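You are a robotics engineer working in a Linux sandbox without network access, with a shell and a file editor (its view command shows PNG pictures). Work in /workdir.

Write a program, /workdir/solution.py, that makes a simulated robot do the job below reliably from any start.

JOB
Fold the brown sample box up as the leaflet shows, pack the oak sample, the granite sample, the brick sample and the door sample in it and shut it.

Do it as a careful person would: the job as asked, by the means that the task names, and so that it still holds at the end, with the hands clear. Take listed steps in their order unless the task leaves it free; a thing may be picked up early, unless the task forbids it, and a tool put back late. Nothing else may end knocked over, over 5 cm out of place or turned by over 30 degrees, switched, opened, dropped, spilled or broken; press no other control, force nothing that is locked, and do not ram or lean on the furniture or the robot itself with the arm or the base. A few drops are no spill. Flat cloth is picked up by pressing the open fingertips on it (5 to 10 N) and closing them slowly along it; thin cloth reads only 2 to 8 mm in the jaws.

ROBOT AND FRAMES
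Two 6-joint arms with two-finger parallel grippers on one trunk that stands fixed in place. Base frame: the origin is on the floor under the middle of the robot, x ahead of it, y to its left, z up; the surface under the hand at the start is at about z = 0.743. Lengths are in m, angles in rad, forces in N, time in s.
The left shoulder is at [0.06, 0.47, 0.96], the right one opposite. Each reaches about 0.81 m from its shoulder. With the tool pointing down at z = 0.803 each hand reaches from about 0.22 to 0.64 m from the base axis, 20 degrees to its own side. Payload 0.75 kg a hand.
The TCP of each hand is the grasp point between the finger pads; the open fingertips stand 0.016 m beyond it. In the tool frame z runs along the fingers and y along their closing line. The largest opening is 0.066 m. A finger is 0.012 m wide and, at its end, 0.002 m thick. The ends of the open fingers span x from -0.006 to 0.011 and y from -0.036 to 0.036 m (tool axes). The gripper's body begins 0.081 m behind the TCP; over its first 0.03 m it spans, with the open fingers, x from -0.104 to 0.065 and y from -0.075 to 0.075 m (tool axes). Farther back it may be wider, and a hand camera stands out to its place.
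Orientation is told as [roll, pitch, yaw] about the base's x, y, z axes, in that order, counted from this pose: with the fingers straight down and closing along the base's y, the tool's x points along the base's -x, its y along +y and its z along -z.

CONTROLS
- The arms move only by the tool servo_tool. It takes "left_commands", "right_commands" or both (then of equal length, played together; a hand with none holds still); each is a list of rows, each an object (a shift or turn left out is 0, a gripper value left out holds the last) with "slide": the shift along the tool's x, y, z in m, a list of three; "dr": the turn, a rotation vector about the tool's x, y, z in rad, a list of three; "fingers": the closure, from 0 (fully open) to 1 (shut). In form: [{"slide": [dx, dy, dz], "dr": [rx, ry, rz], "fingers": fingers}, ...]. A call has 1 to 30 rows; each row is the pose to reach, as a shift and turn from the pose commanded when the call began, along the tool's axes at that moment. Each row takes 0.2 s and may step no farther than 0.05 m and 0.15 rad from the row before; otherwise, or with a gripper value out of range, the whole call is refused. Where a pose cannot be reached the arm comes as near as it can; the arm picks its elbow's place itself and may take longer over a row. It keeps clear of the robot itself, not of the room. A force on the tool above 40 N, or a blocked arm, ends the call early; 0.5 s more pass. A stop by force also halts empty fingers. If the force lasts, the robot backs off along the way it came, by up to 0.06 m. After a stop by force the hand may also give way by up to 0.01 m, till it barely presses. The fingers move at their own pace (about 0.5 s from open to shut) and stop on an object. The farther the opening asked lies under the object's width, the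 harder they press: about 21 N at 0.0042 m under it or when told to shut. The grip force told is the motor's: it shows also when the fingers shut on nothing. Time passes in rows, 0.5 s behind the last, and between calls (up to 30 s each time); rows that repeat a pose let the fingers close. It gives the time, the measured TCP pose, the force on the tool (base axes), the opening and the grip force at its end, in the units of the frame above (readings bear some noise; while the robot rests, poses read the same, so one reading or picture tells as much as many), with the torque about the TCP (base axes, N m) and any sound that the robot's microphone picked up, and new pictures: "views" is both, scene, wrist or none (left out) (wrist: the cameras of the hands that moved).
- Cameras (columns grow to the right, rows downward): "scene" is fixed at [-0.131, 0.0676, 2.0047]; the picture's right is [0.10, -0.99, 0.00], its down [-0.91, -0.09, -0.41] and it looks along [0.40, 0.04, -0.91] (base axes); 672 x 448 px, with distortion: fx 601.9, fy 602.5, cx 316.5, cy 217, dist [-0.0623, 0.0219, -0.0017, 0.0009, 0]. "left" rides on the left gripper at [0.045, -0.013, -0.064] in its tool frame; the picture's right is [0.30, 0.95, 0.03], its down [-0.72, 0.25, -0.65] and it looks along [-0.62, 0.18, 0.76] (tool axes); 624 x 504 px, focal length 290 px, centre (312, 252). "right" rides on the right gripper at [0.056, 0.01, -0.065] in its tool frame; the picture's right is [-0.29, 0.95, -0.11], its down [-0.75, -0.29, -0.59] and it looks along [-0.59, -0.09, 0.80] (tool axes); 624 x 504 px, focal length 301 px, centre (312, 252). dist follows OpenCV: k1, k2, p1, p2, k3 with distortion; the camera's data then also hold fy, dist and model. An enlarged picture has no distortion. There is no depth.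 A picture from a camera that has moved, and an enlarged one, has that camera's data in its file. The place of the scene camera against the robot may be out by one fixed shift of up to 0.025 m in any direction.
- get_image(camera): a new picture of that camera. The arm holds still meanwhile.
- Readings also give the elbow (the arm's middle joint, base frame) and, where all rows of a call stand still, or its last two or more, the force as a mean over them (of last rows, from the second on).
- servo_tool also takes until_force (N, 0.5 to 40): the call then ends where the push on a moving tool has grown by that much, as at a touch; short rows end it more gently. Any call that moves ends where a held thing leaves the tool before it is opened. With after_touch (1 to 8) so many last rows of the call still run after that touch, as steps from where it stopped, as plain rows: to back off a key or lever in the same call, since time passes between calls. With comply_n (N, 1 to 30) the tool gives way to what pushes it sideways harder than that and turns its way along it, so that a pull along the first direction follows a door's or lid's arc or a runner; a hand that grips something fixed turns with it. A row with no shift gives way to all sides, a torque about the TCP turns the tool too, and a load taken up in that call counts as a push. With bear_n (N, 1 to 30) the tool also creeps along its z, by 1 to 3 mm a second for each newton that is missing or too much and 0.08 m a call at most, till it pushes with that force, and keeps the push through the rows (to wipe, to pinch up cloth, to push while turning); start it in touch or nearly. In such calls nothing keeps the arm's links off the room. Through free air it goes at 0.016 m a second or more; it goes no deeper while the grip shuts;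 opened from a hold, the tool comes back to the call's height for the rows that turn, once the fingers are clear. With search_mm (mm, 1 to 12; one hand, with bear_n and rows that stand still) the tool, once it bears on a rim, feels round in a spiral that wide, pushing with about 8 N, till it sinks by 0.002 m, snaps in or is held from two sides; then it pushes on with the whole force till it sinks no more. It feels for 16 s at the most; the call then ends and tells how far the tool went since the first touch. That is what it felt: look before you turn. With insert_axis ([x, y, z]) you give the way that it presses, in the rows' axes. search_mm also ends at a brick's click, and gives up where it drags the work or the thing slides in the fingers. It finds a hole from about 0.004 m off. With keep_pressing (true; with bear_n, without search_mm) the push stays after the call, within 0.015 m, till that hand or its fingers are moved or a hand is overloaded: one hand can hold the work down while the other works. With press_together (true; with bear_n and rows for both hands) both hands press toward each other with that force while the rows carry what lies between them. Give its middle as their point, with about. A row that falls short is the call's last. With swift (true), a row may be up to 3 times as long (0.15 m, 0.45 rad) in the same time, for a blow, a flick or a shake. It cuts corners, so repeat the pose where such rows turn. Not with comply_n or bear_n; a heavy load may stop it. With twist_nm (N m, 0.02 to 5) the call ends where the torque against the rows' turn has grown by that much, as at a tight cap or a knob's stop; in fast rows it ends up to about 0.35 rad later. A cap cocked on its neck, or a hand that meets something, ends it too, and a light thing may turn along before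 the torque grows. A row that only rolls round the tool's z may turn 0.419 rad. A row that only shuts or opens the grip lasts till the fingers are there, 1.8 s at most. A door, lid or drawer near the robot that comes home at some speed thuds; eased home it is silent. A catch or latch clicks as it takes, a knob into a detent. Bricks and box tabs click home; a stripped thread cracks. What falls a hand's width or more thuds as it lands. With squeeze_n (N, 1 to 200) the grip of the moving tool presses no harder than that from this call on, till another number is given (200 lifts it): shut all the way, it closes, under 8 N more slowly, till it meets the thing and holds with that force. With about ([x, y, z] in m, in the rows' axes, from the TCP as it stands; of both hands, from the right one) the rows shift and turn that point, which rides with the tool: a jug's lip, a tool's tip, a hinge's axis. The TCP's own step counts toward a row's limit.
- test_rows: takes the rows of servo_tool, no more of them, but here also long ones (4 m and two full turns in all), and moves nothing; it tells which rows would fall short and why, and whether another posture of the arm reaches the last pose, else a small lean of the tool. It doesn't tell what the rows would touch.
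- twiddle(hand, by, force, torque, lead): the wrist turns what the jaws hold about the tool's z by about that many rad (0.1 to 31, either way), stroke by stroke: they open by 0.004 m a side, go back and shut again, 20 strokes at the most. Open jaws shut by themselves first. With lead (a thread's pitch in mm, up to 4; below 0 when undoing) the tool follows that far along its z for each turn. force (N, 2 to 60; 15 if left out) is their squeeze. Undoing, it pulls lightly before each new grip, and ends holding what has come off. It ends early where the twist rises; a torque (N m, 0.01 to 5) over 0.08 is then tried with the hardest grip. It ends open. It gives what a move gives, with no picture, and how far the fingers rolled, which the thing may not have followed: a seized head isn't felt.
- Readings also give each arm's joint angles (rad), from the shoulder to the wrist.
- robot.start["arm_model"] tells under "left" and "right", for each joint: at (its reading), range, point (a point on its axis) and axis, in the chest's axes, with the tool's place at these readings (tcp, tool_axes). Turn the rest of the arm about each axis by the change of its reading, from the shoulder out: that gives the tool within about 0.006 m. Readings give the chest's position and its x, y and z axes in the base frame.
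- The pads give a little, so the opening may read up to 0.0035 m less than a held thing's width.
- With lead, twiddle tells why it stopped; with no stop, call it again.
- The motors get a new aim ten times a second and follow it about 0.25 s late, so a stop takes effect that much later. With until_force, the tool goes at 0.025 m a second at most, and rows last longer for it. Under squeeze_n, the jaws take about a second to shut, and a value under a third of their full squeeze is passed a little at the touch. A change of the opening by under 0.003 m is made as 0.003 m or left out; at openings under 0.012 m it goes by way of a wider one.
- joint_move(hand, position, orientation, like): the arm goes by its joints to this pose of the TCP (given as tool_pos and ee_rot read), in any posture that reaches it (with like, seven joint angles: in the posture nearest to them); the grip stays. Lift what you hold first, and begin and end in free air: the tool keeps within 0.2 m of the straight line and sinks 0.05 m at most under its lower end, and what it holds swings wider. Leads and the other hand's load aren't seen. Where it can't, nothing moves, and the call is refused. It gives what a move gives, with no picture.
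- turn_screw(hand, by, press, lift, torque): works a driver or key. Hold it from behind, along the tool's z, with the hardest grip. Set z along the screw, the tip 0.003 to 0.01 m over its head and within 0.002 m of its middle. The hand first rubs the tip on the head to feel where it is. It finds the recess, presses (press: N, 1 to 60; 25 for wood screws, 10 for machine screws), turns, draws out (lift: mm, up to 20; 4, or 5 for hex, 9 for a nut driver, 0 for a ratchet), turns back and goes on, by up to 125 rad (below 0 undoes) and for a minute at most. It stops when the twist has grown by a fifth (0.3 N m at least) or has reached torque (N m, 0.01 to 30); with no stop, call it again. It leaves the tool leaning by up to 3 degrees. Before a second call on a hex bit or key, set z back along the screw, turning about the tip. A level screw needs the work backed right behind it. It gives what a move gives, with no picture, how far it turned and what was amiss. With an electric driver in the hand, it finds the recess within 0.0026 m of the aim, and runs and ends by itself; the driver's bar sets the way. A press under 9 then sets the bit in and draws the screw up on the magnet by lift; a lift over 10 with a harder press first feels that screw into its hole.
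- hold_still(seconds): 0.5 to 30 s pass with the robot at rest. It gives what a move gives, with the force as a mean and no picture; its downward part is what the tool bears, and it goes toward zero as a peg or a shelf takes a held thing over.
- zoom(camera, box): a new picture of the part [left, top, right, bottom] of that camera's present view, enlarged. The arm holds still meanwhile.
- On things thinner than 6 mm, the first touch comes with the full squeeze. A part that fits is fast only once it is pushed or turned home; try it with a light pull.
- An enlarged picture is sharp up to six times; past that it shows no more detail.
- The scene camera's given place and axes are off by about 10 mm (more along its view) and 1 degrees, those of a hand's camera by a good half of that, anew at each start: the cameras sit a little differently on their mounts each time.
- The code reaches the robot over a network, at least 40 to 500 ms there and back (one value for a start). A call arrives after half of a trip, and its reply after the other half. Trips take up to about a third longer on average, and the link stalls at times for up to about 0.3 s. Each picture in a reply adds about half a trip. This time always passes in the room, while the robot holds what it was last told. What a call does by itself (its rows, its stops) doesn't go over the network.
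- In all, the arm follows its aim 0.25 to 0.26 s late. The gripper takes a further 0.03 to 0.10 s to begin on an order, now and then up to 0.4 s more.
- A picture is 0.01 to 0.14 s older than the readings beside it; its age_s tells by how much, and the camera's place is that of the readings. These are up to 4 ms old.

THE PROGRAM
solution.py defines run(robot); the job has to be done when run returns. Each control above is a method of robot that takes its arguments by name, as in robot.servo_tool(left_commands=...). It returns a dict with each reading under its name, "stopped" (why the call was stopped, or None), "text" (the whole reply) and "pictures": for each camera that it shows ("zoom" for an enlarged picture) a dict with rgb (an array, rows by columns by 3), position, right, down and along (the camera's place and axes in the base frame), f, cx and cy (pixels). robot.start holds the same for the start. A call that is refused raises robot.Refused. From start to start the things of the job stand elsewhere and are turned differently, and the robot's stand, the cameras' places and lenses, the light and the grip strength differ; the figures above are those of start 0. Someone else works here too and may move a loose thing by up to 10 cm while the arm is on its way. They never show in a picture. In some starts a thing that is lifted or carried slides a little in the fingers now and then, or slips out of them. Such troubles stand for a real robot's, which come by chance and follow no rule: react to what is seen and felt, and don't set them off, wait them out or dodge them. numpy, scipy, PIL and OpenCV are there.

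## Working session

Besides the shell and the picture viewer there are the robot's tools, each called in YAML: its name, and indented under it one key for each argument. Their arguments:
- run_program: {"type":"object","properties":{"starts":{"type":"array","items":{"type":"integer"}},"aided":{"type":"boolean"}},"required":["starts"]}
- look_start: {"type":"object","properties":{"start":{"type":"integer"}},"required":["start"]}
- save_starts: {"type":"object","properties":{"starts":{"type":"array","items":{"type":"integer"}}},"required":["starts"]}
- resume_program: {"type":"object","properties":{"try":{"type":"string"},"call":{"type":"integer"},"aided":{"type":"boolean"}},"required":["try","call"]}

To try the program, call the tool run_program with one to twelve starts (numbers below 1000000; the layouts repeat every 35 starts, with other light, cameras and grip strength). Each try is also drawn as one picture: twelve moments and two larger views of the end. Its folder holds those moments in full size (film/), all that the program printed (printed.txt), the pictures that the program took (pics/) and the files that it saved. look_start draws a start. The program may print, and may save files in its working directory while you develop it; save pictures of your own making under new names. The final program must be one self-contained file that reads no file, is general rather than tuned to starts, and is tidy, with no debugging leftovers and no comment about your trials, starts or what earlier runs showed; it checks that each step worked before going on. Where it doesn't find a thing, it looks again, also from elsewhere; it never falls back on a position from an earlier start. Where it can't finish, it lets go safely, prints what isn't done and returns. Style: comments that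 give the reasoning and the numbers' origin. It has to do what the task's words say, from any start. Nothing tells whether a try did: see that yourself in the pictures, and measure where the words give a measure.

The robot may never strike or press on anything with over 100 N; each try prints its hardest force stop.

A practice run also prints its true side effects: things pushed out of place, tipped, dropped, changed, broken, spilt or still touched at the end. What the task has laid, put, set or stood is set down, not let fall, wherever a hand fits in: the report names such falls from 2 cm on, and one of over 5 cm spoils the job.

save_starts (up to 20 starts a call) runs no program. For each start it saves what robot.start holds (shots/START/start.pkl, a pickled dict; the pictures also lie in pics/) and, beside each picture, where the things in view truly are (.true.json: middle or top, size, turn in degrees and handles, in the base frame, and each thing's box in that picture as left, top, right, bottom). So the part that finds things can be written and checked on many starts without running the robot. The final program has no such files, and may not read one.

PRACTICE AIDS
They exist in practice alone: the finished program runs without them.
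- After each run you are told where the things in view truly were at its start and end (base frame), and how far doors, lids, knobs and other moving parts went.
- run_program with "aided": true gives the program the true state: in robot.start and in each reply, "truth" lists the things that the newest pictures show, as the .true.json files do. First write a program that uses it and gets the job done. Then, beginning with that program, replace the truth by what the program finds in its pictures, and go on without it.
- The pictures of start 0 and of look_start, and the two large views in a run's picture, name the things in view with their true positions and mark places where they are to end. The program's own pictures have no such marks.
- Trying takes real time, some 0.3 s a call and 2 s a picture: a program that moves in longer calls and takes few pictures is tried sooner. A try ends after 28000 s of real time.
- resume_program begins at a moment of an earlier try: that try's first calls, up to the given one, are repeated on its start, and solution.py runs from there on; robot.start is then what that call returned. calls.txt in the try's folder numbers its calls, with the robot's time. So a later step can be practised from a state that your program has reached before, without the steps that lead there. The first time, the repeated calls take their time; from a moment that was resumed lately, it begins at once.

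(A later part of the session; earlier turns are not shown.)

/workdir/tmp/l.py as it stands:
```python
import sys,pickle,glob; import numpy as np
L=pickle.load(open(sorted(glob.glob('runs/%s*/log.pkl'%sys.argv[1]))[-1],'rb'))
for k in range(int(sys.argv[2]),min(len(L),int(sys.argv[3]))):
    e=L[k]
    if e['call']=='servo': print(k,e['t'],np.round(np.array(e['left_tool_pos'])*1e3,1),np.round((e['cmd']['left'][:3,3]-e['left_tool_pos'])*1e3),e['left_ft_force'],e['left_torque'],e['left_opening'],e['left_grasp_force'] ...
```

```bash
cd /workdir && cat src/p8_folding.py src/p9_job.py; cat dev/harness.py
```

```text
# ----------------------------------------------------------------------------------------------------- folding

LEANS = (0, -8, 8, -16, 16, -24, 24)
# A crease keeps this share of the angle to which it was bent, if it is held there: it creeps for some 10 s.
KEEPS, CREEP_TIME = 0.6, 10


def joined(stages):
    return lambda box, style: sum(stages(box, style), [])


class Folder(Bench):
    """The ways of folding.  The box weighs next to nothing, so in each the table takes the counter force."""

    def let_creep(self):
        self.robot.hold_still(seconds=CREEP_TIME)

    def lean_share(self, style):
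        """Which fingertip bears the hand: 1 for the outer one alone, -1 for the inner one."""
        axes, force = self.left.at()[:3, :3], self.left.reading("ft_force")
        torque = 1e3 * self.left.reading("torque") - np.cross(TIP_BEYOND_TCP * axes[:, 2], force)
        return torque @ np.cross(style.flip * axes[:, 1], Z) / max(force[2], 12) / (self.left.opening() / 2)

    def pry_up(self, name):
        """Start a flap that lies flat.  One fingertip stands behind its crease, the other on the table at its
        edge; they squeeze, and as the hand leans over the crease, friction takes the edge along."""
        arm, width, press = self.left, PANELS[name].width, 22
        wide = min(WIDEST, width + 14)
        tilt = -np.degrees(CARD / wide) - 1

        def way(box, style, tilt, opening, grip=None, press=press):
            foot = (width + 4.5 - wide - max(tilt, 0) / 15, CARD / 2)
            return Way(across(box.crease(name), style, foot, 90 + tilt, -opening / 2), grip, press)

        def plan(box, style):
            ways = [way(box, style, t, wide) for t in (tilt, 15, 30, 45)]
            return [Way(raised(ways[0].pose, 25), wide)] + ways

        style = self.approach(plan, LEANS[:5])
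        at = partial(way, self.box, style)
        arm.squeeze = 15
        arm.move(raised(at(tilt, wide).pose, 7), pace=6)
        arm.settle()
        arm.follow([at(tilt, wide, press=3)], pace=4)
        # The outer fingertip lands first.  Lean back till the inner one bears most: then both are down.  It must
        # bear 25 N, or its friction (0.6) cannot hold the squeeze.
        for _ in range(10):
            arm.bear([at(tilt, wide)], 26, 28, pace=4, planted=True)
            share = self.lean_share(style)
            if share > -0.35:
                tilt += 0.8 + 0.6 * min(share, 1)
            elif arm.reading("ft_force")[2] > 23:
                break
        arm.bear([at(tilt, wide - d, width - 3) for d in (1, 3, 4.5, 4.5, 4.5)], 26, 28, per_call=5, planted=True)
        held = arm.opening()
        self.expect({name: 18})
        for step in sweep(at, [(tilt + 1.5, held), (tilt + 12, held), (44, held)], 6):
            if arm.opening() < width - 2:  # A fingertip has slipped.
                break
            arm.bear([step], 25, 27)
        else:
            self.let_creep()
            arm.follow(sweep(lambda tilt, press: at(tilt, held, None, press), [(44, press - 6), (22, 6)], 6))
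        arm.fingers(WIDEST)
        arm.rise(30, pace=8)

    def bend(self, name, top):
        """Pull a started flap upright between the closing fingers, and bend it over to the angle top."""
        arm, width = self.left, PANELS[name].width

        def stages(box, style):
            crease, start = box.crease(name), min(box[name], 90)
            depth = min(14, width * sin(start))
            radius = width - depth

            def wedge(angle, spare):
                # The outer finger lies against the flap's edge, the inner one's tip on its face.
                opening = CARD + depth / np.tan(np.radians(angle))
                tip = polar(width, angle, CARD / 2) - (0, depth)
                return Way(across(crease, style, tip, 90, min(opening, WIDEST - max(spare, 0)) / 2), opening + spare)

            def over(angle, direction, opening, grip, press):
                return Way(across(crease, style, polar(radius, angle, CARD / 2), direction, opening / 2), grip, press)

            # Leaning past 141 degrees, the hand would come close to the table.  To go farther it opens and stands
            # up again, and its upper fingertip alone presses the flap down.
            spare, rest, firm = 12 if start < 60 else 28, KEEPS * top + 4, (min(top, 141), min(top, 141), CARD, 0, 4)
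            onward = [[firm, (rest, rest, CARD, 0, 0)]] if top <= 141 else [
                [firm, (145, 120, 20, 20, 7), (150, 100, 24, 24, 8), (top, 92, 24, 24, 8)],
                [(top, 92, 24, 24, 8), (140, 100, 24, 24, 5), (120, 110, 20, 20, 2), (rest, rest, 20, 20, 0)]]
            return ([Way(raised(wedge(start, spare).pose, 25), wedge(start, spare).width)],
                    sweep(wedge, [(start, spare), (start, -3)], 3) + sweep(wedge, [(start, -3), (90, -3)], 20),
                    sweep(over, [(90, 90, CARD, 0, 0), firm]), *(sweep(over, keys) for keys in onward))

        style = self.approach(joined(stages), LEANS)
        _, upright, *onward, back = stages(self.box, style)
        arm.settle()
        self.expect({name: KEEPS * top})
        arm.follow(upright, pace=6)
        self.pinch()
        for ways in onward:
            arm.follow(ways)
            self.let_creep()
        arm.follow(back)
        arm.let_go(34, 35)

    def turn_ear(self, name, top):
        """Take an ear from above and turn it in.  The right hand rests on the box, which would turn along."""
        def stages(box, style):
            crease, start = box.crease(name), box[name]
            up = np.sign(crease[2, 1])

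            def way(angle, above=0, grip=0):
                return Way(crease @ turn(Y, -angle) @ hand_pose((33, up * (11 + above), 0), -up * Y, style.flip * Z),
                           grip, 2 * (grip == 0))

            return ([way(start, 30, 28), way(start, 0, 28)],
                    sweep(way, [[start], [top]], 28), sweep(way, [[top], [KEEPS * top + 3]], 10))

        arm, style = self.left, self.approach(joined(stages), steadied=True)
        down, round_, back = stages(self.box, style)
        arm.follow(down, pace=8)
        arm.settle(2)
        self.pinch()
        self.expect({name: KEEPS * top})
        arm.follow(round_)
        self.let_creep()
        arm.follow(back)
        arm.let_go(30, 35)
        self.park(self.right)

    def tip_forward(self):
        """Crease the front wall by tipping the box over on it.  The grip on the near side is only a pivot: the
        hand drags it forward over the crease and presses down beyond it."""
        def stages(box, style):
            crease, side, corners = box.crease("front wall"), box.crease("near side"), box.corners()
            along = (inv(crease) @ side)[1, 3]

            def way(tilt, direction, drag, press):
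                motion = crease @ shift(drag * X) @ turn(Y, tilt)
                back = crease[:3, :3] @ (cos(direction), 0, sin(direction))
                return Way(hand_pose(moved(motion, (-16, along, 41)) - 13 * back, -back, style.flip * crease[:3, 1]),
                           0, press, moved(motion @ inv(crease), corners))

            ways = sweep(way, [(0, 108, 0, 0), (20, 73, 15, 3), (45, 53, 30, 16), (70, 46, 35, 16), (92, 46, 35, 8)])
            hold = turn(side[:3, 1], 90 - box["near side"], side[:3, 3]) @ ways[0].pose
            return ([Way(raised(hold, 40), 28), Way(hold)], ways,
                    sweep(way, [(92, 46, 35, 8), (50, 88, 35, 0), (0, 138, 35, 0)]))

        arm, style = self.left, self.approach(joined(stages))
        down, over, back = stages(self.box, style)
        arm.follow(down, pace=8)
        arm.settle()
        self.pinch()
        self.box.values[:2] = moved(self.box.pose, -35 * Y)[:2]
        self.expect({"front wall": KEEPS * 90})
        arm.bear(over, -99, 26, per_call=8)
        self.let_creep()
        arm.bear(back, -99, 26, per_call=8)
        arm.fingers(28)
        arm.rise(60, pace=12)

    def roll_front(self):
        """Stand the front wall against the ears, roll the inner wall over them and click its tabs home."""
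        def stages(box, style):
            crease, wall = box.crease("front wall"), box["front wall"]
            inner = wall + box["wall top"] + box["inner wall"]

            def way(finger, wall, inner, reach, direction, opening, drag, press):
                # One fingertip (1: the outer, -1: the inner) lies on the inner wall, this reach from its crease.
                tip = polar(55, wall) + polar(7, min(inner, 170)) + polar(reach, inner, CARD / 2) - (drag, 0)
                return Way(across(crease, style, tip, direction, finger * opening / 2),
                           opening * (opening > CARD), press)

            def pinching(height, direction, opening, grip, press):
                return Way(across(crease, style, (-9.5, height), direction, opening / 2), grip, press)

            held = (wall, inner, 14, inner, CARD, 0, 0)
            curled, level = (92, 148, 14, 148, CARD, -10, 6), (92, 198, 14, 78, 20, 6, 22)
            return ([way(1, wall, inner, reach, inner, CARD, 0, 0)._replace(width=30) for reach in (70, 14)],
                    # Curl it over in the grip; then the outer finger presses it down while the inner slips out.
                    sweep(partial(way, 1), [held, (92, max(inner, 100), 14, max(inner, 100), CARD, -20, 1), curled,
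                                            (92, 168, 14, 140, 32, 0, 12), (92, 185, 14, 110, 54, 5, 18),
                                            (92, 198, 14, 78, 54, 5, 22), level], 10),
                    # The inner finger takes over, the outer one steps behind the wall, and both close.
                    sweep(partial(way, -1), [(92, 180, 34, 78, 20, 6, 22), (92, 193, 34, 115, 20, 6, 5),
                                             (92, 193, 34, 110, 66, 8, 5), (92, 210, 34, 90, 66, 8, 6),
                                             (92, 215, 34, 90, 40, 8, 6), (92, 228, 35, 90, 32, 8, 5)], 10)
                    + sweep(pinching, [(31, 90, 32, 32, 5), (14, 98, 26, 26, 2), (13, 98, 20, 0, 2),
                                       (13, 90, 10, 0, 6)], 6),
                    # Leaning in, the inner fingertip pushes the wall's foot over the slots.
                    sweep(pinching, [(13, 90, 10, 0, 6), (13, 98, 10, 0, 6), (5, 98, 10, 0, 6), (5, 99, 10, 0, 6),
                                     (13, 90, 10, 0, 2)], 4))

        arm, style = self.left, self.approach(joined(stages), LEANS)
        reach, curl, close, seat = stages(self.box, style)
        arm.follow(reach, pace=8)
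        arm.settle()
        self.pinch()
        arm.heard = ""
        arm.bear(curl + close, -99, 28, per_call=10)
        self.box = self.box.folded({"front wall": 90, "wall top": 90, "inner wall": 90})
        for _ in range(4):
            if arm.heard.count("click") < 2 and arm.opening() < 14:
                arm.bear(seat, -99, 26, per_call=4)
        self.front_locked = "click" in arm.heard
        arm.let_go(44, 70)

    def swing_tray(self, *angles):
        """Take the tray by its front wall and swing it about the back wall's crease to each of these angles."""
        def stages(box, style):
            def way(angle, press):
                tilted = box.folded({"bottom": angle})
                return Way(across(tilted.crease("front wall"), style, (-3.5, 25), 90), 0, press, tilted.corners())

            keys = [(angle, 3 * (angle > 60)) for angle in (box["bottom"], *angles)]
            hold = way(*keys[0]).pose
            return [Way(hold @ shift(-50 * Z), 50), Way(hold)], *(sweep(way, ends, 12) for ends in zip(keys, keys[1:]))

        arm, style = self.left, self.approach(joined(stages), LEANS)
        down, *creasing, last = stages(self.box, style)
        arm.follow(down, pace=8)
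        self.pinch(6, 12)
        self.expect({"bottom": angles[-1]})
        for ways in creasing:
            arm.follow(ways)
            self.let_creep()
        arm.follow(last)
        arm.let_go(44, 60)

    def close_lid(self):
        """Swing the lid over with the fingers astride the tuck's fold, squeeze the tuck under so that it passes
        inside the front wall, and press the lid home."""
        def stages(box, style):
            crease, wall = box.crease("back wall"), box["back wall"] - 3

            def way(wall, lid, direction, opening, depth, press):
                # The outer fingertip lies on the lid, at this depth behind the fold.
                tip = polar(55.1, wall) + polar(153.5, lid, CARD / 2) - polar(depth, max(direction, lid))
                return Way(across(crease, style, tip, direction, opening / 2), opening, press,
                           box.folded({"back wall": wall, "lid": lid - wall}).corners())

            def squeezed(lid, tuck):
                return 88, lid, lid + tuck / 2 - 90, 64 * cos(tuck / 2), 32, 2

            keys = [(70, 70, 105, 66, 20, 0), (96, 96, 125, 66, 20, 1), (96, 120, 125, 66, 20, 2),
                    (91, 138, 110, 66, 16, 0), (91, 150, 86, 66, 16, 2), (89, 150, 88, 58, 32, 2),
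                    squeezed(152, 85), squeezed(154, 108), squeezed(165, 108),
                    (88, 167, 115, 44, 32, 4), (88, 174, 100, 55, 32, 5), (90, 181, 100, 60, 32, 12)]
            lid = wall + box["lid"]
            first = (wall, lid, np.interp(lid, (32, 70, 96, 120, 150), (75, 105, 125, 125, 86)), 66, 20, 0)
            ways = sweep(way, [first] + [key for key in keys if key[1] > min(lid, 149)], 10)
            return [Way(ways[0].pose @ shift(-75 * Z), WIDEST), ways[0]], ways

        arm, style = self.left, self.approach(joined(stages), LEANS)
        reach, swing = stages(self.box, style)
        arm.follow(reach, pace=10)
        arm.bear(swing, -99, 22, per_call=10)
        self.box = self.box.folded({"back wall": 89, "lid": 92, "tuck": 88})
        arm.rise(60, pace=8)
# ----------------------------------------------------------------------------------------------------- packing

SAMPLES = 4
# Holds on a sample, in its frame: across its width, upright or leaning along it to reach farther.  The pads'
# middle lies 3 mm along the hand's x, and 7 mm above the table the fingertips clear it at any lean.
HOLDS = [(abs(lean), hand_pose((4 * sin(lean), 0, 7), (sin(lean), 0, -cos(lean)), flip * Y) @ shift(-3 * X))
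         for lean in (0, -20, 20, -35, 35, -45, 45) for flip in (1, -1)]
UPRIGHT = [hold for lean, hold in HOLDS if lean == 0]


class Packer(Bench):
    """Finding the samples, bringing them within the left hand's reach and laying them in the tray."""

    packed = 0

    def samples_in(self, views, xs, ys):
        """The samples that the views show on the table, within the grid xs by ys."""
        found = []
        for at, _ in sample_spots(views, self.box.z, xs, ys):
            fit = fit_sample(views, at, self.box.z)
            if is_sample(fit) and all(norm(fit.thing.values[:2] - other.values[:2]) > 35 for other in found):
                found.append(fit.thing)
        return found

    def for_samples(self, arm, view):
        for thing in (self.box, self.room.leaflet):
            for solid in thing.solids():
                view.hide(moved(thing.pose, (solid[:, None] + grid((-4, 4), (-4, 4), [0])).reshape(-1, 3)))
        view.seek_samples(arm.table_colour, self.box.z)
        return view

    def find_samples(self):
        """Look over the table, from more and more places, till all samples that are not yet packed are found."""
        views = []
        for arm, standpoints in (
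                (self.right, [((420, -160), 20), ((460, 0), 110), ((340, -40), -30)]),
                (self.right, [((580, -150), 60), ((280, -240), 80), ((450, -300), -20)]),
                (self.left, [((330, 130), -30), ((520, 150), -90), ((400, 350), 30)])):
            self.park(self.left if arm is self.right else self.right)
            for at, roll in standpoints:
                offset = 340 * Z - 70 * np.r_[unit(at - SHOULDER[arm.side][:2]), 0]
                views.append(self.for_samples(arm, self.view_from(arm, np.r_[at, self.box.z], offset, roll)))
            self.room.samples = self.samples_in(views, range(180, 760, 8), range(-380, 420, 8))
            if len(self.room.samples) >= SAMPLES - self.packed:
                break
        self.park(arm)
        del self.room.samples[SAMPLES - self.packed:]
        for sample in self.room.samples:
            self.room.bears(sample.corners())


class Job(Folder, Packer):
    """The steps of the job.  Each looks at what it has done, and may be begun anew after a setback."""

    def fold_flap(self, name, enough, aim, farthest):
        self.focus, top = PANELS[name].crease[:3, 3] * (0.5, 0.85, 1), aim / KEEPS
        for _ in range(8):
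            if self.box[name] >= enough:
                return
            if self.box[name] < 12:
                self.pry_up(name)
            else:
                self.bend(name, top)
                top = min(top + 4, farthest)
            self.look()
        raise Setback(f"the {name} does not stay folded")

    def fold_ear(self, name, enough, aim):
        self.focus, top = 20 * Z, aim / KEEPS
        for _ in range(4):
            if self.box[name] >= enough:
                return
            self.turn_ear(name, top)
            top += 5
            self.look()
        raise Setback(f"the {name} does not stay folded")

    def raise_front(self):
        if self.box["front wall"] < 30:
            self.tip_forward()
            self.look()
        if self.box["front wall"] < 30:
            raise Setback("the front wall has not come up")

    def lock_front(self):
        if not self.front_locked:
            self.roll_front()
            self.look()
        if not self.front_locked:
            raise GiveUp("the inner wall's tabs have not clicked home")

    def crease_back(self):
        self.focus = (0, 80, 40)
        if self.box["bottom"] < 20:
            self.swing_tray(94, 38)
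            self.look()
        if self.box["bottom"] < 20:
            raise Setback("the back wall has not been creased")

    def set_tray_down(self):
        self.focus = (0, 80, 40)
        if self.box["bottom"] > 10:
            self.swing_tray(0)
            self.expect({"back wall": 35})
            self.look()
        if self.box["back wall"] < 15:
            raise Setback("the tray does not stand on the table")

    def shut(self):
        self.close_lid()
        self.look()

    def let_go(self):
        for arm in (self.left, self.right):
            if arm.aim()[2, 3] < TABLE_ABOUT + 200:
                arm.let_go(min(arm.opening() + 30, WIDEST), 40)

    def attempt(self, step):
        """Do a step.  After a setback, let go, look how things stand and begin it anew."""
        for tries in range(3):
            try:
                if tries:
                    self.let_go()
                if tries and step != self.survey:
                    self.look()
                return step()
            except (Setback, self.robot.Refused) as setback:
                reason = setback
        raise GiveUp(reason)

    def steps(self):
        sides = ("far", "near")
        return ([self.survey, self.find_samples]
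                + [partial(self.fold_flap, f"{side} side", 78, 83.5, 141) for side in sides]
                + [partial(self.fold_ear, f"{side} front ear", 77, 85) for side in sides]
                + [self.raise_front, self.lock_front]
                + [partial(self.fold_ear, f"{side} back ear", 81, 89) for side in sides]
                + [self.crease_back]
                + [partial(self.fold_flap, f"{side} wing", 91, 98, 174) for side in sides]
                + [partial(self.fold_flap, "tuck", 55, 62, 115), self.set_tray_down, self.shut])
"""Development wrapper: logs calls, truth and states; resumes from saved states."""
import sys, pickle, glob, time, traceback, functools, copy
import numpy as np
np.set_printoptions(precision=1,suppress=True,linewidth=220)
P=None
def _proxy(): return P
SHORT={'bottom':'b','front wall':'fw','wall top':'wt','inner wall':'iw','back wall':'bw','lid':'l','tuck':'lf','far side':'rs','near side':'ls','far front ear':'rfe','near front ear':'lfe','far back ear':'rbe','near back ear':'lbe','far wing':'rlw','near wing':'llw'}
class Proxy:
    def __init__(s,robot): s.r=robot; s.start=robot.start; s.n=0; s.log=[]; s.truth={}; s.ang={}; s.last=robot.start; s.fmax=0; s.txt=open('log.txt','w'); s.states=[]; s.meas=[]; s.depth=0
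    def __reduce__(s): return _proxy,()
    def say(s,*a): a=[{k:round(v) for k,v in x.items() if abs(v)>1} if isinstance(x,dict) else x for x in a]; print(s.n,'%.0fs'%s.last['t'],' '*s.depth,*a,file=s.txt,flush=True)
    def __getattr__(s,name):
        if name.startswith('__'): raise AttributeError(name)
        f=getattr(s.r,name)
        if name=='Refused': return f
        def call(**kw):
            try: r=f(**kw)
            except s.r.Refused as e: s.say('REFUSED',name,str(e)[:200]); raise
            s.n+=1
            if 'left_tool_pos' in r: s.last=r; s.fmax=max(s.fmax,np.linalg.norm(r['left_ft_force']))
            e={k:v for k,v in r.items() if k!='pictures'}; e['call']=name; e['n']=s.n; e['pictures']={c:{k:v for k,v in p.items() if k!='rgb'} for c,p in r.get('pictures',{}).items()}
            for c,p in r.get('pictures',{}).items(): p['id']=(s.n,c)
            if hasattr(s,'job'): e['at']=s.job.left.aim(); e['st']={h:(a.command.copy(),a.q.copy(),a.drift.copy(),kw.get(h+'_commands',[None])[-1],len(kw.get(h+'_commands',[]))) for h in ('left','right') for a in [getattr(s.job,h)]}
            s.log.append(e)
            for o in r.get('truth') or []:
                s.truth[o['name']]=o
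                if 'now' in o: s.ang[''.join(w[0] for w in o['name'].split()[3:])]=o['now']
            if r.get('stopped'): s.say('STOP',r['stopped'][:110])
            for l in r['text'].split('\n'):
                if 'heard' in l or 'reach' in l: s.say('!',l[:170])
            return r
        return call
def fmt(a):
    if isinstance(a,(float,np.floating)): return '%.1f'%a
    if isinstance(a,np.ndarray) and a.shape==(4,4): return str(a[:3,3].round())
    if hasattr(a,'values') and not callable(a.values): return str(a.values[:6])
    if callable(a): return ''
    if isinstance(a,(tuple,list)): return ' '.join(map(fmt,a))
    return str(a)[:40]
def state(job):
    b=job.box; T=P.truth.get('brown sample box'); L=P.__dict__.setdefault('shown',{}); o=[]
    for n,k in SHORT.items():
        v=(b[n],P.ang.get(k,np.nan))
        if max(abs(np.nan_to_num(np.subtract(v,L.get(n,(0,0))))))>2: L[n]=np.nan_to_num(v); o.append('%s=%.0f/%.0f'%(k,*v))
    return ' '.join(['%.0f %.0f %.1f'%tuple(b.values[:3])]+(['(d%.0f,%.0f,%.0f t%s)'%(*(b.values[:3]-[T['centre'][0]*1e3,T['centre'][1]*1e3,T['yaw']]),T.get('tilt'))] if T else [])+o).replace('/nan','')
def nearest(s):
    o=[(np.linalg.norm(np.array(o['centre'][:2])*1e3-s.values[:2]),n,o) for n,o in P.truth.items() if n.endswith('sample') and 'goal' not in n]
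    if not o: return ''
    d,n,o=min(o,key=lambda x:x[0]); return '%s d%s %.0f size%s'%(n[:5],(s.values[:2]-np.array(o['centre'][:2])*1e3).round(),(s.values[2]-o['yaw']+90)%180-90,np.array(o.get('size',0))*1e3) if d<40 else '-'
def instrument(M):
    def traced(cls,name,after=None,before=True):
        f=getattr(cls,name,None)
        if f is None: return
        @functools.wraps(f)
        def g(*a,**k):
            if before: P.say(name,fmt([getattr(x,'side',x) for x in a[1:]])); P.depth+=1
            try: r=f(*a,**k)
            except M.Setback as e:
                if not hasattr(e,'told'): e.told=1; P.say('SETBACK in',name,str(e)[:100])
                raise
            finally: P.depth-=before
            if after: after(r,*a)
            return r
        setattr(cls,name,g)
    def looked(r,job,*a): P.say('look',state(job),'n%d %.2f F%.0f'%(P.fit.points,P.fit.share,P.fmax)); P.fmax=0; keep()
    def measured(r,views,box,*a): P.fit=r; P.meas.append(dict(n=P.n,views=[(v.lens,v.eye,np.packbits(v.clear>0)) for v in views],box=(box.values.copy(),box.z),args=a,out=r.thing.values.copy(),ang=dict(P.ang),truth=dict(P.truth)))
    for n in [n for c in M.Job.__mro__[:-1] for n,f in vars(c).items() if callable(f) and n[0]!='_' and n not in ('steps','pinch','expect','rests','let_creep','lean_share','work','park','travel','picture','scene','view_from','look','hover','handles','make_room','approach','for_samples','samples_in','sight_blank','touch_blank','find_blank','attempt')]: traced(M.Job,n)
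    traced(M.Job,'look',looked,False); traced(M,'measure',measured,False)
    traced(M,'in_place',lambda r,*a:r<.8 and P.say('in_place %.2f'%r),False)
    traced(M,'fit_sample',lambda r,*a:P.say('sample',r.thing.values,r.points,'%.2f'%r.share,M.is_sample(r),nearest(r.thing)),False)
    traced(M.Arm,'bear',lambda r,*a:None,False)
    traced(M.Room,'choose',lambda r,*a:P.say('choose',r[0].round(),*r[1],'lee %.0f'%r[2]),False)
    traced(M,'sighting_of',lambda r,*a:r or P.say('no sighting'),False)
    traced(M,'find_leaflet',lambda r,*a:P.say('leaflet',fmt(r)),False)
def keep():
    j=copy.copy(P.job)
    for k in ('sightings','scene_view'): j.__dict__.pop(k,None)
    P.states.append((P.n,P.last['t'],np.array(P.last['left_tool_pos']),P.step,pickle.dumps(j),dict(P.ang)))
def main(M,until=99,extra=None,step=None):
    instrument(M)
    def run(robot):
        global P; P=Proxy(robot); P.step=0; t0=time.time()
        if robot.start['t']<.5: P.job=M.Job(P)
        else:
            for f in sorted(glob.glob('/workdir/runs/*/states.pkl'))[::-1]:
                m=[s for s in pickle.load(open(f,'rb')) if abs(robot.start['t']-s[1])<1.5 and abs(s[2]-robot.start['left_tool_pos']).max()<.002]
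                if m: P.n,_,_,P.step,j,P.ang=m[-1]; P.job=pickle.loads(j); break
        if step is not None: P.step=step
        try:
            for P.step,f in list(enumerate(P.job.steps()))[P.step:until]:
                if P.n: keep()
                P.job.attempt(f) if hasattr(P.job,'attempt') else f()
            P.step=max(P.step,min(until,len(P.job.steps()))); keep()
            if extra: extra(P.job,P)
            P.say('DONE',state(P.job))
        except Exception: P.say('FAILED',[(f.name,f.lineno) for f in traceback.extract_tb(sys.exc_info()[2]) if f.name!='g'][-5:],repr(sys.exc_info()[1])[:300])
        finally:
            P.say('real %.0fs cpu %.0fs'%(time.time()-t0,time.process_time()))
            for n in ('log','states','meas'): pickle.dump(getattr(P,n),open(n+'.pkl','wb'))
    return run
```

```bash
cd /workdir && cat solution.py lg py ed.py build.py dev/l.py; ls runs | tail -12; ls runs/067_start11 runs/067_start11/film; sed -n '/^def pack/,/^def [a-z]/p;' dev/prim.py | head -70
```

```text
import sys; sys.path.insert(0,'/workdir/dev')
import sol, harness
run=harness.main(sol)
#!/usr/bin/env python3
"""lg RUN [from call] [drop pattern]: compact log"""
import sys,glob,re
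r=sys.argv[1]; a=int(sys.argv[2]) if len(sys.argv)>2 else 0; drop=sys.argv[3] if len(sys.argv)>3 else 'sample |choose|fold_|leaflet|survey|steady|let_go|raise_front|lock_front|no sighting'
for d in sorted(glob.glob('/workdir/runs/'+r) or glob.glob('/workdir/runs/'+r+'_*')):
    o=[]
    for l in open(d+'/log.txt'):
        w=l.split()
        if not w[0].isdigit() or int(w[0])<a or re.search(drop,l) and not re.search('SETBACK|FAILED',l): continue
        t=' '.join(w[2:]); t=re.sub(r'STOP stopped in row \d+ \(\w+ hand\): the held thing.*','left!',t); t=re.sub(r'stopped in row \d+ \((\w+) hand\): the force on the tool passed its limit at (\d+).*',r'force \1 \2',t)
        t=re.sub(r' \(d[-\d,]+ t0\)| n\d+','',t); t=re.sub(r'(\d)\.\d\b',r'\1',t).replace('. ',' ').replace('.]',']')
        o.append(('\n' if o and o[-1].startswith('@') else '')+('@'+w[0]+' ' if re.match('look|SETB|FAIL|DONE',t) else '')+t.replace('look ','',1 if t.startswith('look') else 0))
    print('==',d.split('/')[-1]); print('; '.join(o).replace('; \n','\n'))
#!/bin/sh
cd /workdir; python3 build.py; PYTHONPATH=dev:$PYTHONPATH python3 "$@"
"""sub(file, old, new): exact, unique replacement; cut(file, start, end, new): replace from start up to end."""
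import glob
def _f(p): return glob.glob(f'/workdir/src/p{p}*.py')[0] if isinstance(p,int) else p
def sub(p,a,b):
    s=open(_f(p)).read(); assert s.count(a)==1,(s.count(a),a); open(_f(p),'w').write(s.replace(a,b))
def cut(p,a,b,new):
    s=open(_f(p)).read(); assert s.count(a)==1,(s.count(a),a); i=s.index(a); j=s.index(b,i+1) if b else len(s); open(_f(p),'w').write(s[:i]+new+s[j:])
import glob,sys
open('/workdir/dev/sol.py','w').write('\n\n'.join(open(f).read() for f in sorted(glob.glob('/workdir/src/p*.py'))))
"""l.py RUN a b crease: fingertips in a crease's frame"""
from show import *
a0,a1=int(sys.argv[2]),int(sys.argv[3]); L,J=load(sys.argv[1],a0); a=J.left; name=sys.argv[4]; H=J.box.crease(name); keys=sys.argv[5].split(',') if len(sys.argv)>5 else [harness.SHORT[name]]
for e,nx in zip(L,L[1:]+L[-1:]):
    if a0<=e['n']<=a1 and e['call']=='servo_tool':
        a.reply=e; T=inv(H)@a.at(); A=inv(H)@e['at']; f=np.sign(np.cross(T[:3,1],-T[:3,2])@-Y); o=a.opening()/2*f
        tr=(nx if nx['call'] in('get_image','zoom') else e).get('truth') or []
        ang={''.join(w[0] for w in o_['name'].split()[3:]):o_['now'] for o_ in tr if 'now' in o_}; B=[o_ for o_ in tr if o_['name']=='brown sample box']
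        print(e['n'],'in %.0f,%.1f out %.0f,%.1f a%.0f'%(*moved(T,[0,-o,0])[::2],*moved(T,[0,o,0])[::2],heading(-T[:3:2,2])),'e%.0f,%.0f'%tuple((T-A)[:3:2,3]),'F%.0f,%.0f,%.0f'%tuple(H[:3,:3].T@e['left_ft_force']),'o%.1f g%.0f'%(a.opening(),e['left_grasp_force']),*['%.0f'%ang[k] for k in keys if k in ang],*['B%.0f,%.0f,%.0f t%s'%(*moved(inv(H),np.array(b['centre'])*1e3),b.get('tilt')) for b in B])
062_start7
063_start1
063_start11
063_start14
063_start7
064_start11
065_start11
066_start11
067_start1
067_start11
067_start14
067_start7
runs/067_start11:
calls.txt
film
film.png
log.pkl
log.txt
meas.pkl
pics
printed.txt
solution.py
states.pkl

runs/067_start11/film:
00_0s.png
01_41s.png
02_91s.png
03_184s.png
04_288s.png
05_456s.png
06_677s.png
07_845s.png
08_1048s.png
09_1368s.png
10_1688s.png
11_1993s.png
```

View /workdir/start0/pics/000_scene.png

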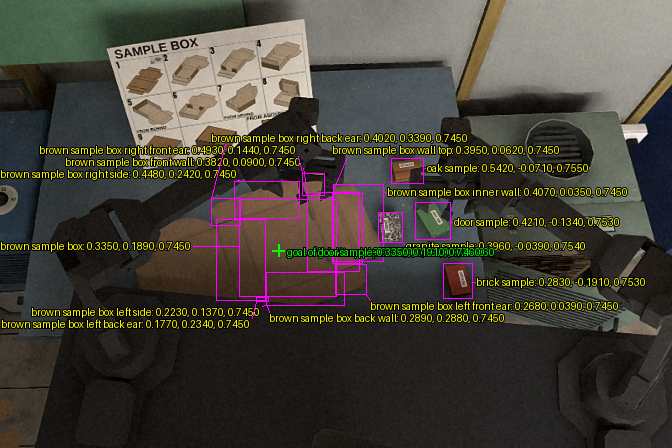

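```bash
cd /workdir && grep -n "^def \|^class " dev/prim.py && sed -n '/^def front2/,/^def [a-z]/p' dev/prim.py; sed -n '/def pack/,/^def [a-z]/p' dev/prim.py | head -40; ./lg 067 200
```

```text
4:def pol(r,a,off=0): a=d2r(a); return np.array([r*np.cos(a)+off*np.sin(a),r*np.sin(a)-off*np.cos(a)])
5:def ht(H,p,a,w=0,s=0,lean=0,flip=1):
10:def solve(b,h,Ts):
13:def cost(b,h,Ts,z0):
19:def choose(b,h,gen,z0):
24:def up(T,d): return pose(p=[0,0,d/1e3])@T
25:def transit(b,h,T,z):
33:class Job:
    def pack(s):
        b,h=s.b,s.h; b.hop('right',tool([330,-300,950]))
        for n,p in (('brick',(-39,35)),('granite',(39,35)),('door',(39,-29)),('oak',(-39,-29))):
            transit(b,h,tool([380,200,900]),s.z+.15)
            if n=='oak':
                o=s.sample(n); R=rot(Z,d2r(o['yaw'])); T=lambda c,R:tool([*c,s.z*1e3+6],R@[.6,0,-.8],R@Y); A=T(np.array(o['centre'][:2])*1e3,R); B=T([360,-10],R); r='right'
                transit(b,r,up(A,40),s.z+.12); b.move(r,A,step=.008); b.settle(r,.002); b.follow(r,[A]*4,grip=1); transit(b,r,up(B,20),s.z+.12); b.move(r,B,step=.005); b.follow(r,[B]*3,grip=0); b.move(r,up(B,100))
            else: s.shift('right',n,(.36,-.01),0)
            transit(b,'right',tool([330,-250,900]),s.z+.15)
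            for t in range(2):
                o=s.sample(n); ya=(o['yaw']+90)%180-90; A=tool([*np.array(o['centre'][:2])*1e3,s.z*1e3+7],-Z,rot(Z,d2r(ya))@Y); B=s.B@tool([*p,10])
                b.follow(h,[b.aim(h)],grip=0); transit(b,h,up(A,40),s.z+.12); b.move(h,A,step=.008); b.settle(h,.002); b.follow(h,[A]*4,grip=1); w=b.r['left_opening']
                if w>.02: break
                print('miss',n); b.move(h,up(A,100))
            transit(b,h,up(B,65),s.z+.12); b.settle(h,.0015); b.move(h,B,step=.008); b.follow(h,[B]*3,grip=1-(w+.006)/.066); b.move(h,up(B,100),step=.01)
    def go(s,T,K,P,n=10,see=True,**kw):
        b,h=s.b,s.h; Ts=[];g=[]
        for a,c in zip(np.array(K,float),K[1:]):
            for x in np.linspace(0,1,n+1)[1:]:
                v=a+(c-a)*x; b.push(h,[0,0,-v[-1]],lock=False); M,w=T(*v[:-1]); Ts+=b.path(h,[M]); g.append(np.clip(1-w/66,0,1))
            if see or c is K[-1]: r=b.play({h:Ts},{h:g},**kw); s.see(P,'%s'%(c,),wrist=see==2); s.noise(r); Ts=[];g=[]
    def shut2(s,d1=30,d2=35,top=108,late=False):
        b,h=s.b,s.h; H=hinge(s.B,s.ang,'bw'); P=[0,-.03,.09]; b0=s.ang['bw']; A0=b0+s.ang.get('l',0); f0=s.ang['lf']
        def T(bw,A,a,w,d,k):
            c=pol(55.1,bw)+pol(153.5,A,1.5); return ht(H,c+pol(-d,max(a,A)),a,w/2,0,**k),w
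        def V(A,lf,k,slack=0):
            v=pol(d1,A)+pol(d2,A+lf); return T(88,A,np.degrees(np.arctan2(v[1],v[0]))%360-90,np.hypot(*v)+slack,d1,k)
        K=[(b0-3,A0-3,75,66,d1-2,0),(70,70,105,66,d1-2,0),(96,96,125,66,d1-2,1),(96,120,125,66,d1,2),(94,138,115,66,d1,2),(91,150,150+f0/2-92,66,d1,2)]
        k=choose(b,h,lambda k:[T(*v[:5],k)[0] for v in K],s.z); A=T(*K[0][:5],k)[0]
        if late: K=[(91,127,110,66,16,0),(91,138,110,66,16,0),(91,150,86,66,16,2),(89,150,88,58,d1,2)]; b.move(h,T(*K[0][:5],k)[0],step=.003)
        else: b.follow(h,[b.aim(h)],grip=0); transit(b,h,A@pose(p=[0,0,-.08]),s.z+.19); b.move(h,A,step=.01)
        s.go(lambda *v:T(*v,k),K,P,see=False)
        s.go(lambda A,lf:V(A,lf,k),[(150,f0,2),(152,85,2),(154,top,2),(165,top,2)],P,see=1); v=pol(d1,165)+pol(d2,165+top); a=np.degrees(np.arctan2(v[1],v[0]))%360-90
        s.go(lambda *v:T(*v,k),[(88,165,a,np.hypot(*v),d1,2),(88,167,115,44,d1,4),(88,174,100,55,d1,5),(90,181,100,60,d1,12)],P)
        b.push(h,[0,0,0],lock=False); b.move(h,up(b.aim(h),90),step=.008); s.see(P,'rest',110); s.b.robot.hold_still(seconds=10); s.see(P,'rest',110)
== 067_start1
@201 523 281 1 ls=17/17 0.94 F37
bend near side 139; slide_to [500 280 0]; @214 501 280 0 0.96 F12
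left!; @234 500 282 1 ls=82/82 0.85 F12
turn_ear far front ear 141; slide_to [470 300 -24]; @245 471 299 -23 0.95 F6
@264 479 299 -24 rfe=93/82 0.96 F8; turn_ear near front ear 141; slide_to [485 260 -8]; @275 488 260 -7 0.91 F8
@303 458 268 2 rs=81/82 lfe=79/78 0.95 F9; tip_forward; slide_to [500 300 -16]; @315 502 301 -15 0.91 F8
@338 494 267 -14 fw=47/49 rs=79/80 lfe=79/80 0.90 F23; roll_front; in_place 0.67; STOP force left 40; @349 SETBACK in bear force left 40
@356 496 290 -17 fw=47/53 wt=0/40 iw=0/2 rs=81/82 0.80 F30; roll_front; in_place 0.55; @361 SETBACK in roll_front the fingers have not got hold of the card
@366 496 289 -17 0.83 F8; roll_front; in_place 0.47; @372 496 289 -17 0.81 F9
@376 SETBACK in roll_front the fingers have not got hold of the card; @376 FAILED [('run', 92), ('attempt', 1527)] GiveUp(Setback('the fingers have not got hold of the card'))
real 774s cpu 81s
== 067_start11
STOP force left 43; @208 SETBACK in bear force left 43
@216 443 138 1 ls=19/19 0.98 F34; bend near side 139; @232 443 139 1 ls=81/82 0.93 F13
turn_ear far front ear 141; slide_to [365 200 0]; @245 365 199 0 0.91 F9
@265 370 200 -0 rfe=98/83 0.95 F9; turn_ear near front ear 141; slide_to [410 200 0]; @278 410 197 0 0.97 F10
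@298 411 198 1 lfe=84/84 0.98 F7; tip_forward; slide_to [425 280 -8]; @311 425 278 -7 0.98 F8
@334 419 243 -8 fw=49/50 0.98 F25; roll_front; slide_to [425 260 -16]; @346 425 260 -15 0.98 F8
! heard: click, click; @375 433 271 -15 fw=90/90 wt=90/80 iw=90/99 rs=91/89 ls=88/89 rfe=98/90 lfe=85/90 0.97 F33
turn_ear far back ear 148; slide_to [425 240 -16]; @386 425 242 -15 0.96 F8
@407 426 244 -16 rbe=89/89 0.92 F10; turn_ear near back ear 148; @427 427 247 -16 lbe=92/87 0.94 F8
crease_back; swing_tray 94 38; @440 428 250 -15 (d-7,-7,0 t37) b=36 bw=-0/38 0.93 F13
pry_up far wing; left!; @480 414 252 -14 (d-7,-8,0 t36) rs=93/91 rlw=17/19 0.97 F30
bend far wing 163; slide_to [395 100 24]; @491 393 103 23 (d2,-7,1 t35) 0.94 F5
@509 398 94 30 (d6,-6,0 t35) bw=0/36 rlw=82/81 0.94 F9; bend far wing 167; left!; left!; @535 400 95 34 (d6,-4,1 t35) rlw=103/103 0.94 F10
pry_up near wing; slide_to [500 100 24]; @549 498 102 24 (d4,-4,-0 t35) b=33 0.92 F7
STOP force left 54; @568 SETBACK in pry_up force left 54
@575 498 102 24 (d4,-5,0 t35) llw=3/3 0.93 F39; pry_up near wing; STOP force left 52; @598 SETBACK in pry_up force left 52
@605 499 101 23 (d4,-5,1 t35) llw=19/19 0.92 F33; bend near wing 163; @625 501 96 20 (d4,-6,0 t35) llw=100/101 0.96 F8
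pry_up tuck; STOP force left 51; @649 SETBACK in pry_up force left 51
@656 501 95 20 (d3,-6,0 t35) lf=19/17 0.95 F32; bend tuck 103; @669 501 96 20 (d2,-6,0 t35) lf=61/61 0.98 F12
set_tray_down; swing_tray 0; slide_to [440 140 24]; in_place 0.79; @682 439 142 23 (d4,-7,-0 t35) 0.89 F7
@696 435 142 24 b=-0 bw=34/35 rs=91/91 0.92 F9; shut; close_lid; slide_to [395 220 16]; @710 398 219 16 0.84 F7
@736 SETBACK in look the box does not look as it should; @744 SETBACK in look the box does not look as it should
@752 SETBACK in look the box does not look as it should; @752 FAILED [('run', 92), ('attempt', 1527)] GiveUp(Setback('the box does not look as it should'))
real 1663s cpu 218s
== 067_start14
@200 456 276 -25 0.96 F8
@223 464 273 -27 rfe=100/83 0.96 F8; turn_ear near front ear 141; @244 462 275 -26 lfe=83/83 0.98 F5
tip_forward; slide_to [470 300 -24]; @256 471 294 -25 0.96 F9
@278 460 261 -26 fw=48/49 rs=81/80 0.97 F24; roll_front; @306 479 300 -26 fw=92/42 wt=90/44 iw=90/2 0.66 F33
@306 FAILED [('run', 92), ('attempt', 1524), ('lock_front', 1488)] GiveUp("the inner wall's tabs have not clicked home"); real 671s cpu 68s
== 067_start7
@205 429 318 8 ls=82/83 0.89 F14
turn_ear far front ear 141; @226 433 320 7 rfe=85/83 0.95 F7
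turn_ear near front ear 141; STOP stopped in row 10 (left hand): the arm was blocked; the commanded pose is now the measured one; @238 SETBACK in turn_ear stopped in row 10 (left hand): the arm was blocked; the commanded pose is now the measured one
@246 402 321 17 lfe=99/2 0.97 F7; tip_forward; slide_to [440 360 8]; @258 439 360 8 0.96 F7
! left hand out of reach, approached as far as the arm can: row 7 (row 7: the arm would meet the other arm; short by 0.003 m and 0.017 rad); ! left hand out of reach, approached as far as the arm can: row 3 (row 3: the arm would meet the other arm; short by 0.005 m and 0.017 rad); @266 SETBACK in bear a pose was out of reach
! left hand out of reach, approached as far as the arm can: row 7 (row 7: the arm would meet the other arm; short by 0.013 m and 0 rad); @267 SETBACK in let_go a pose was out of reach
! left hand out of reach, approached as far as the arm can: row 4 (row 4: the arm would meet the other arm; short by 0.009 m and 0 rad); @268 SETBACK in let_go a pose was out of reach
@268 FAILED [('run', 92), ('attempt', 1527)] GiveUp(Setback('a pose was out of reach')); real 545s cpu 62s
```

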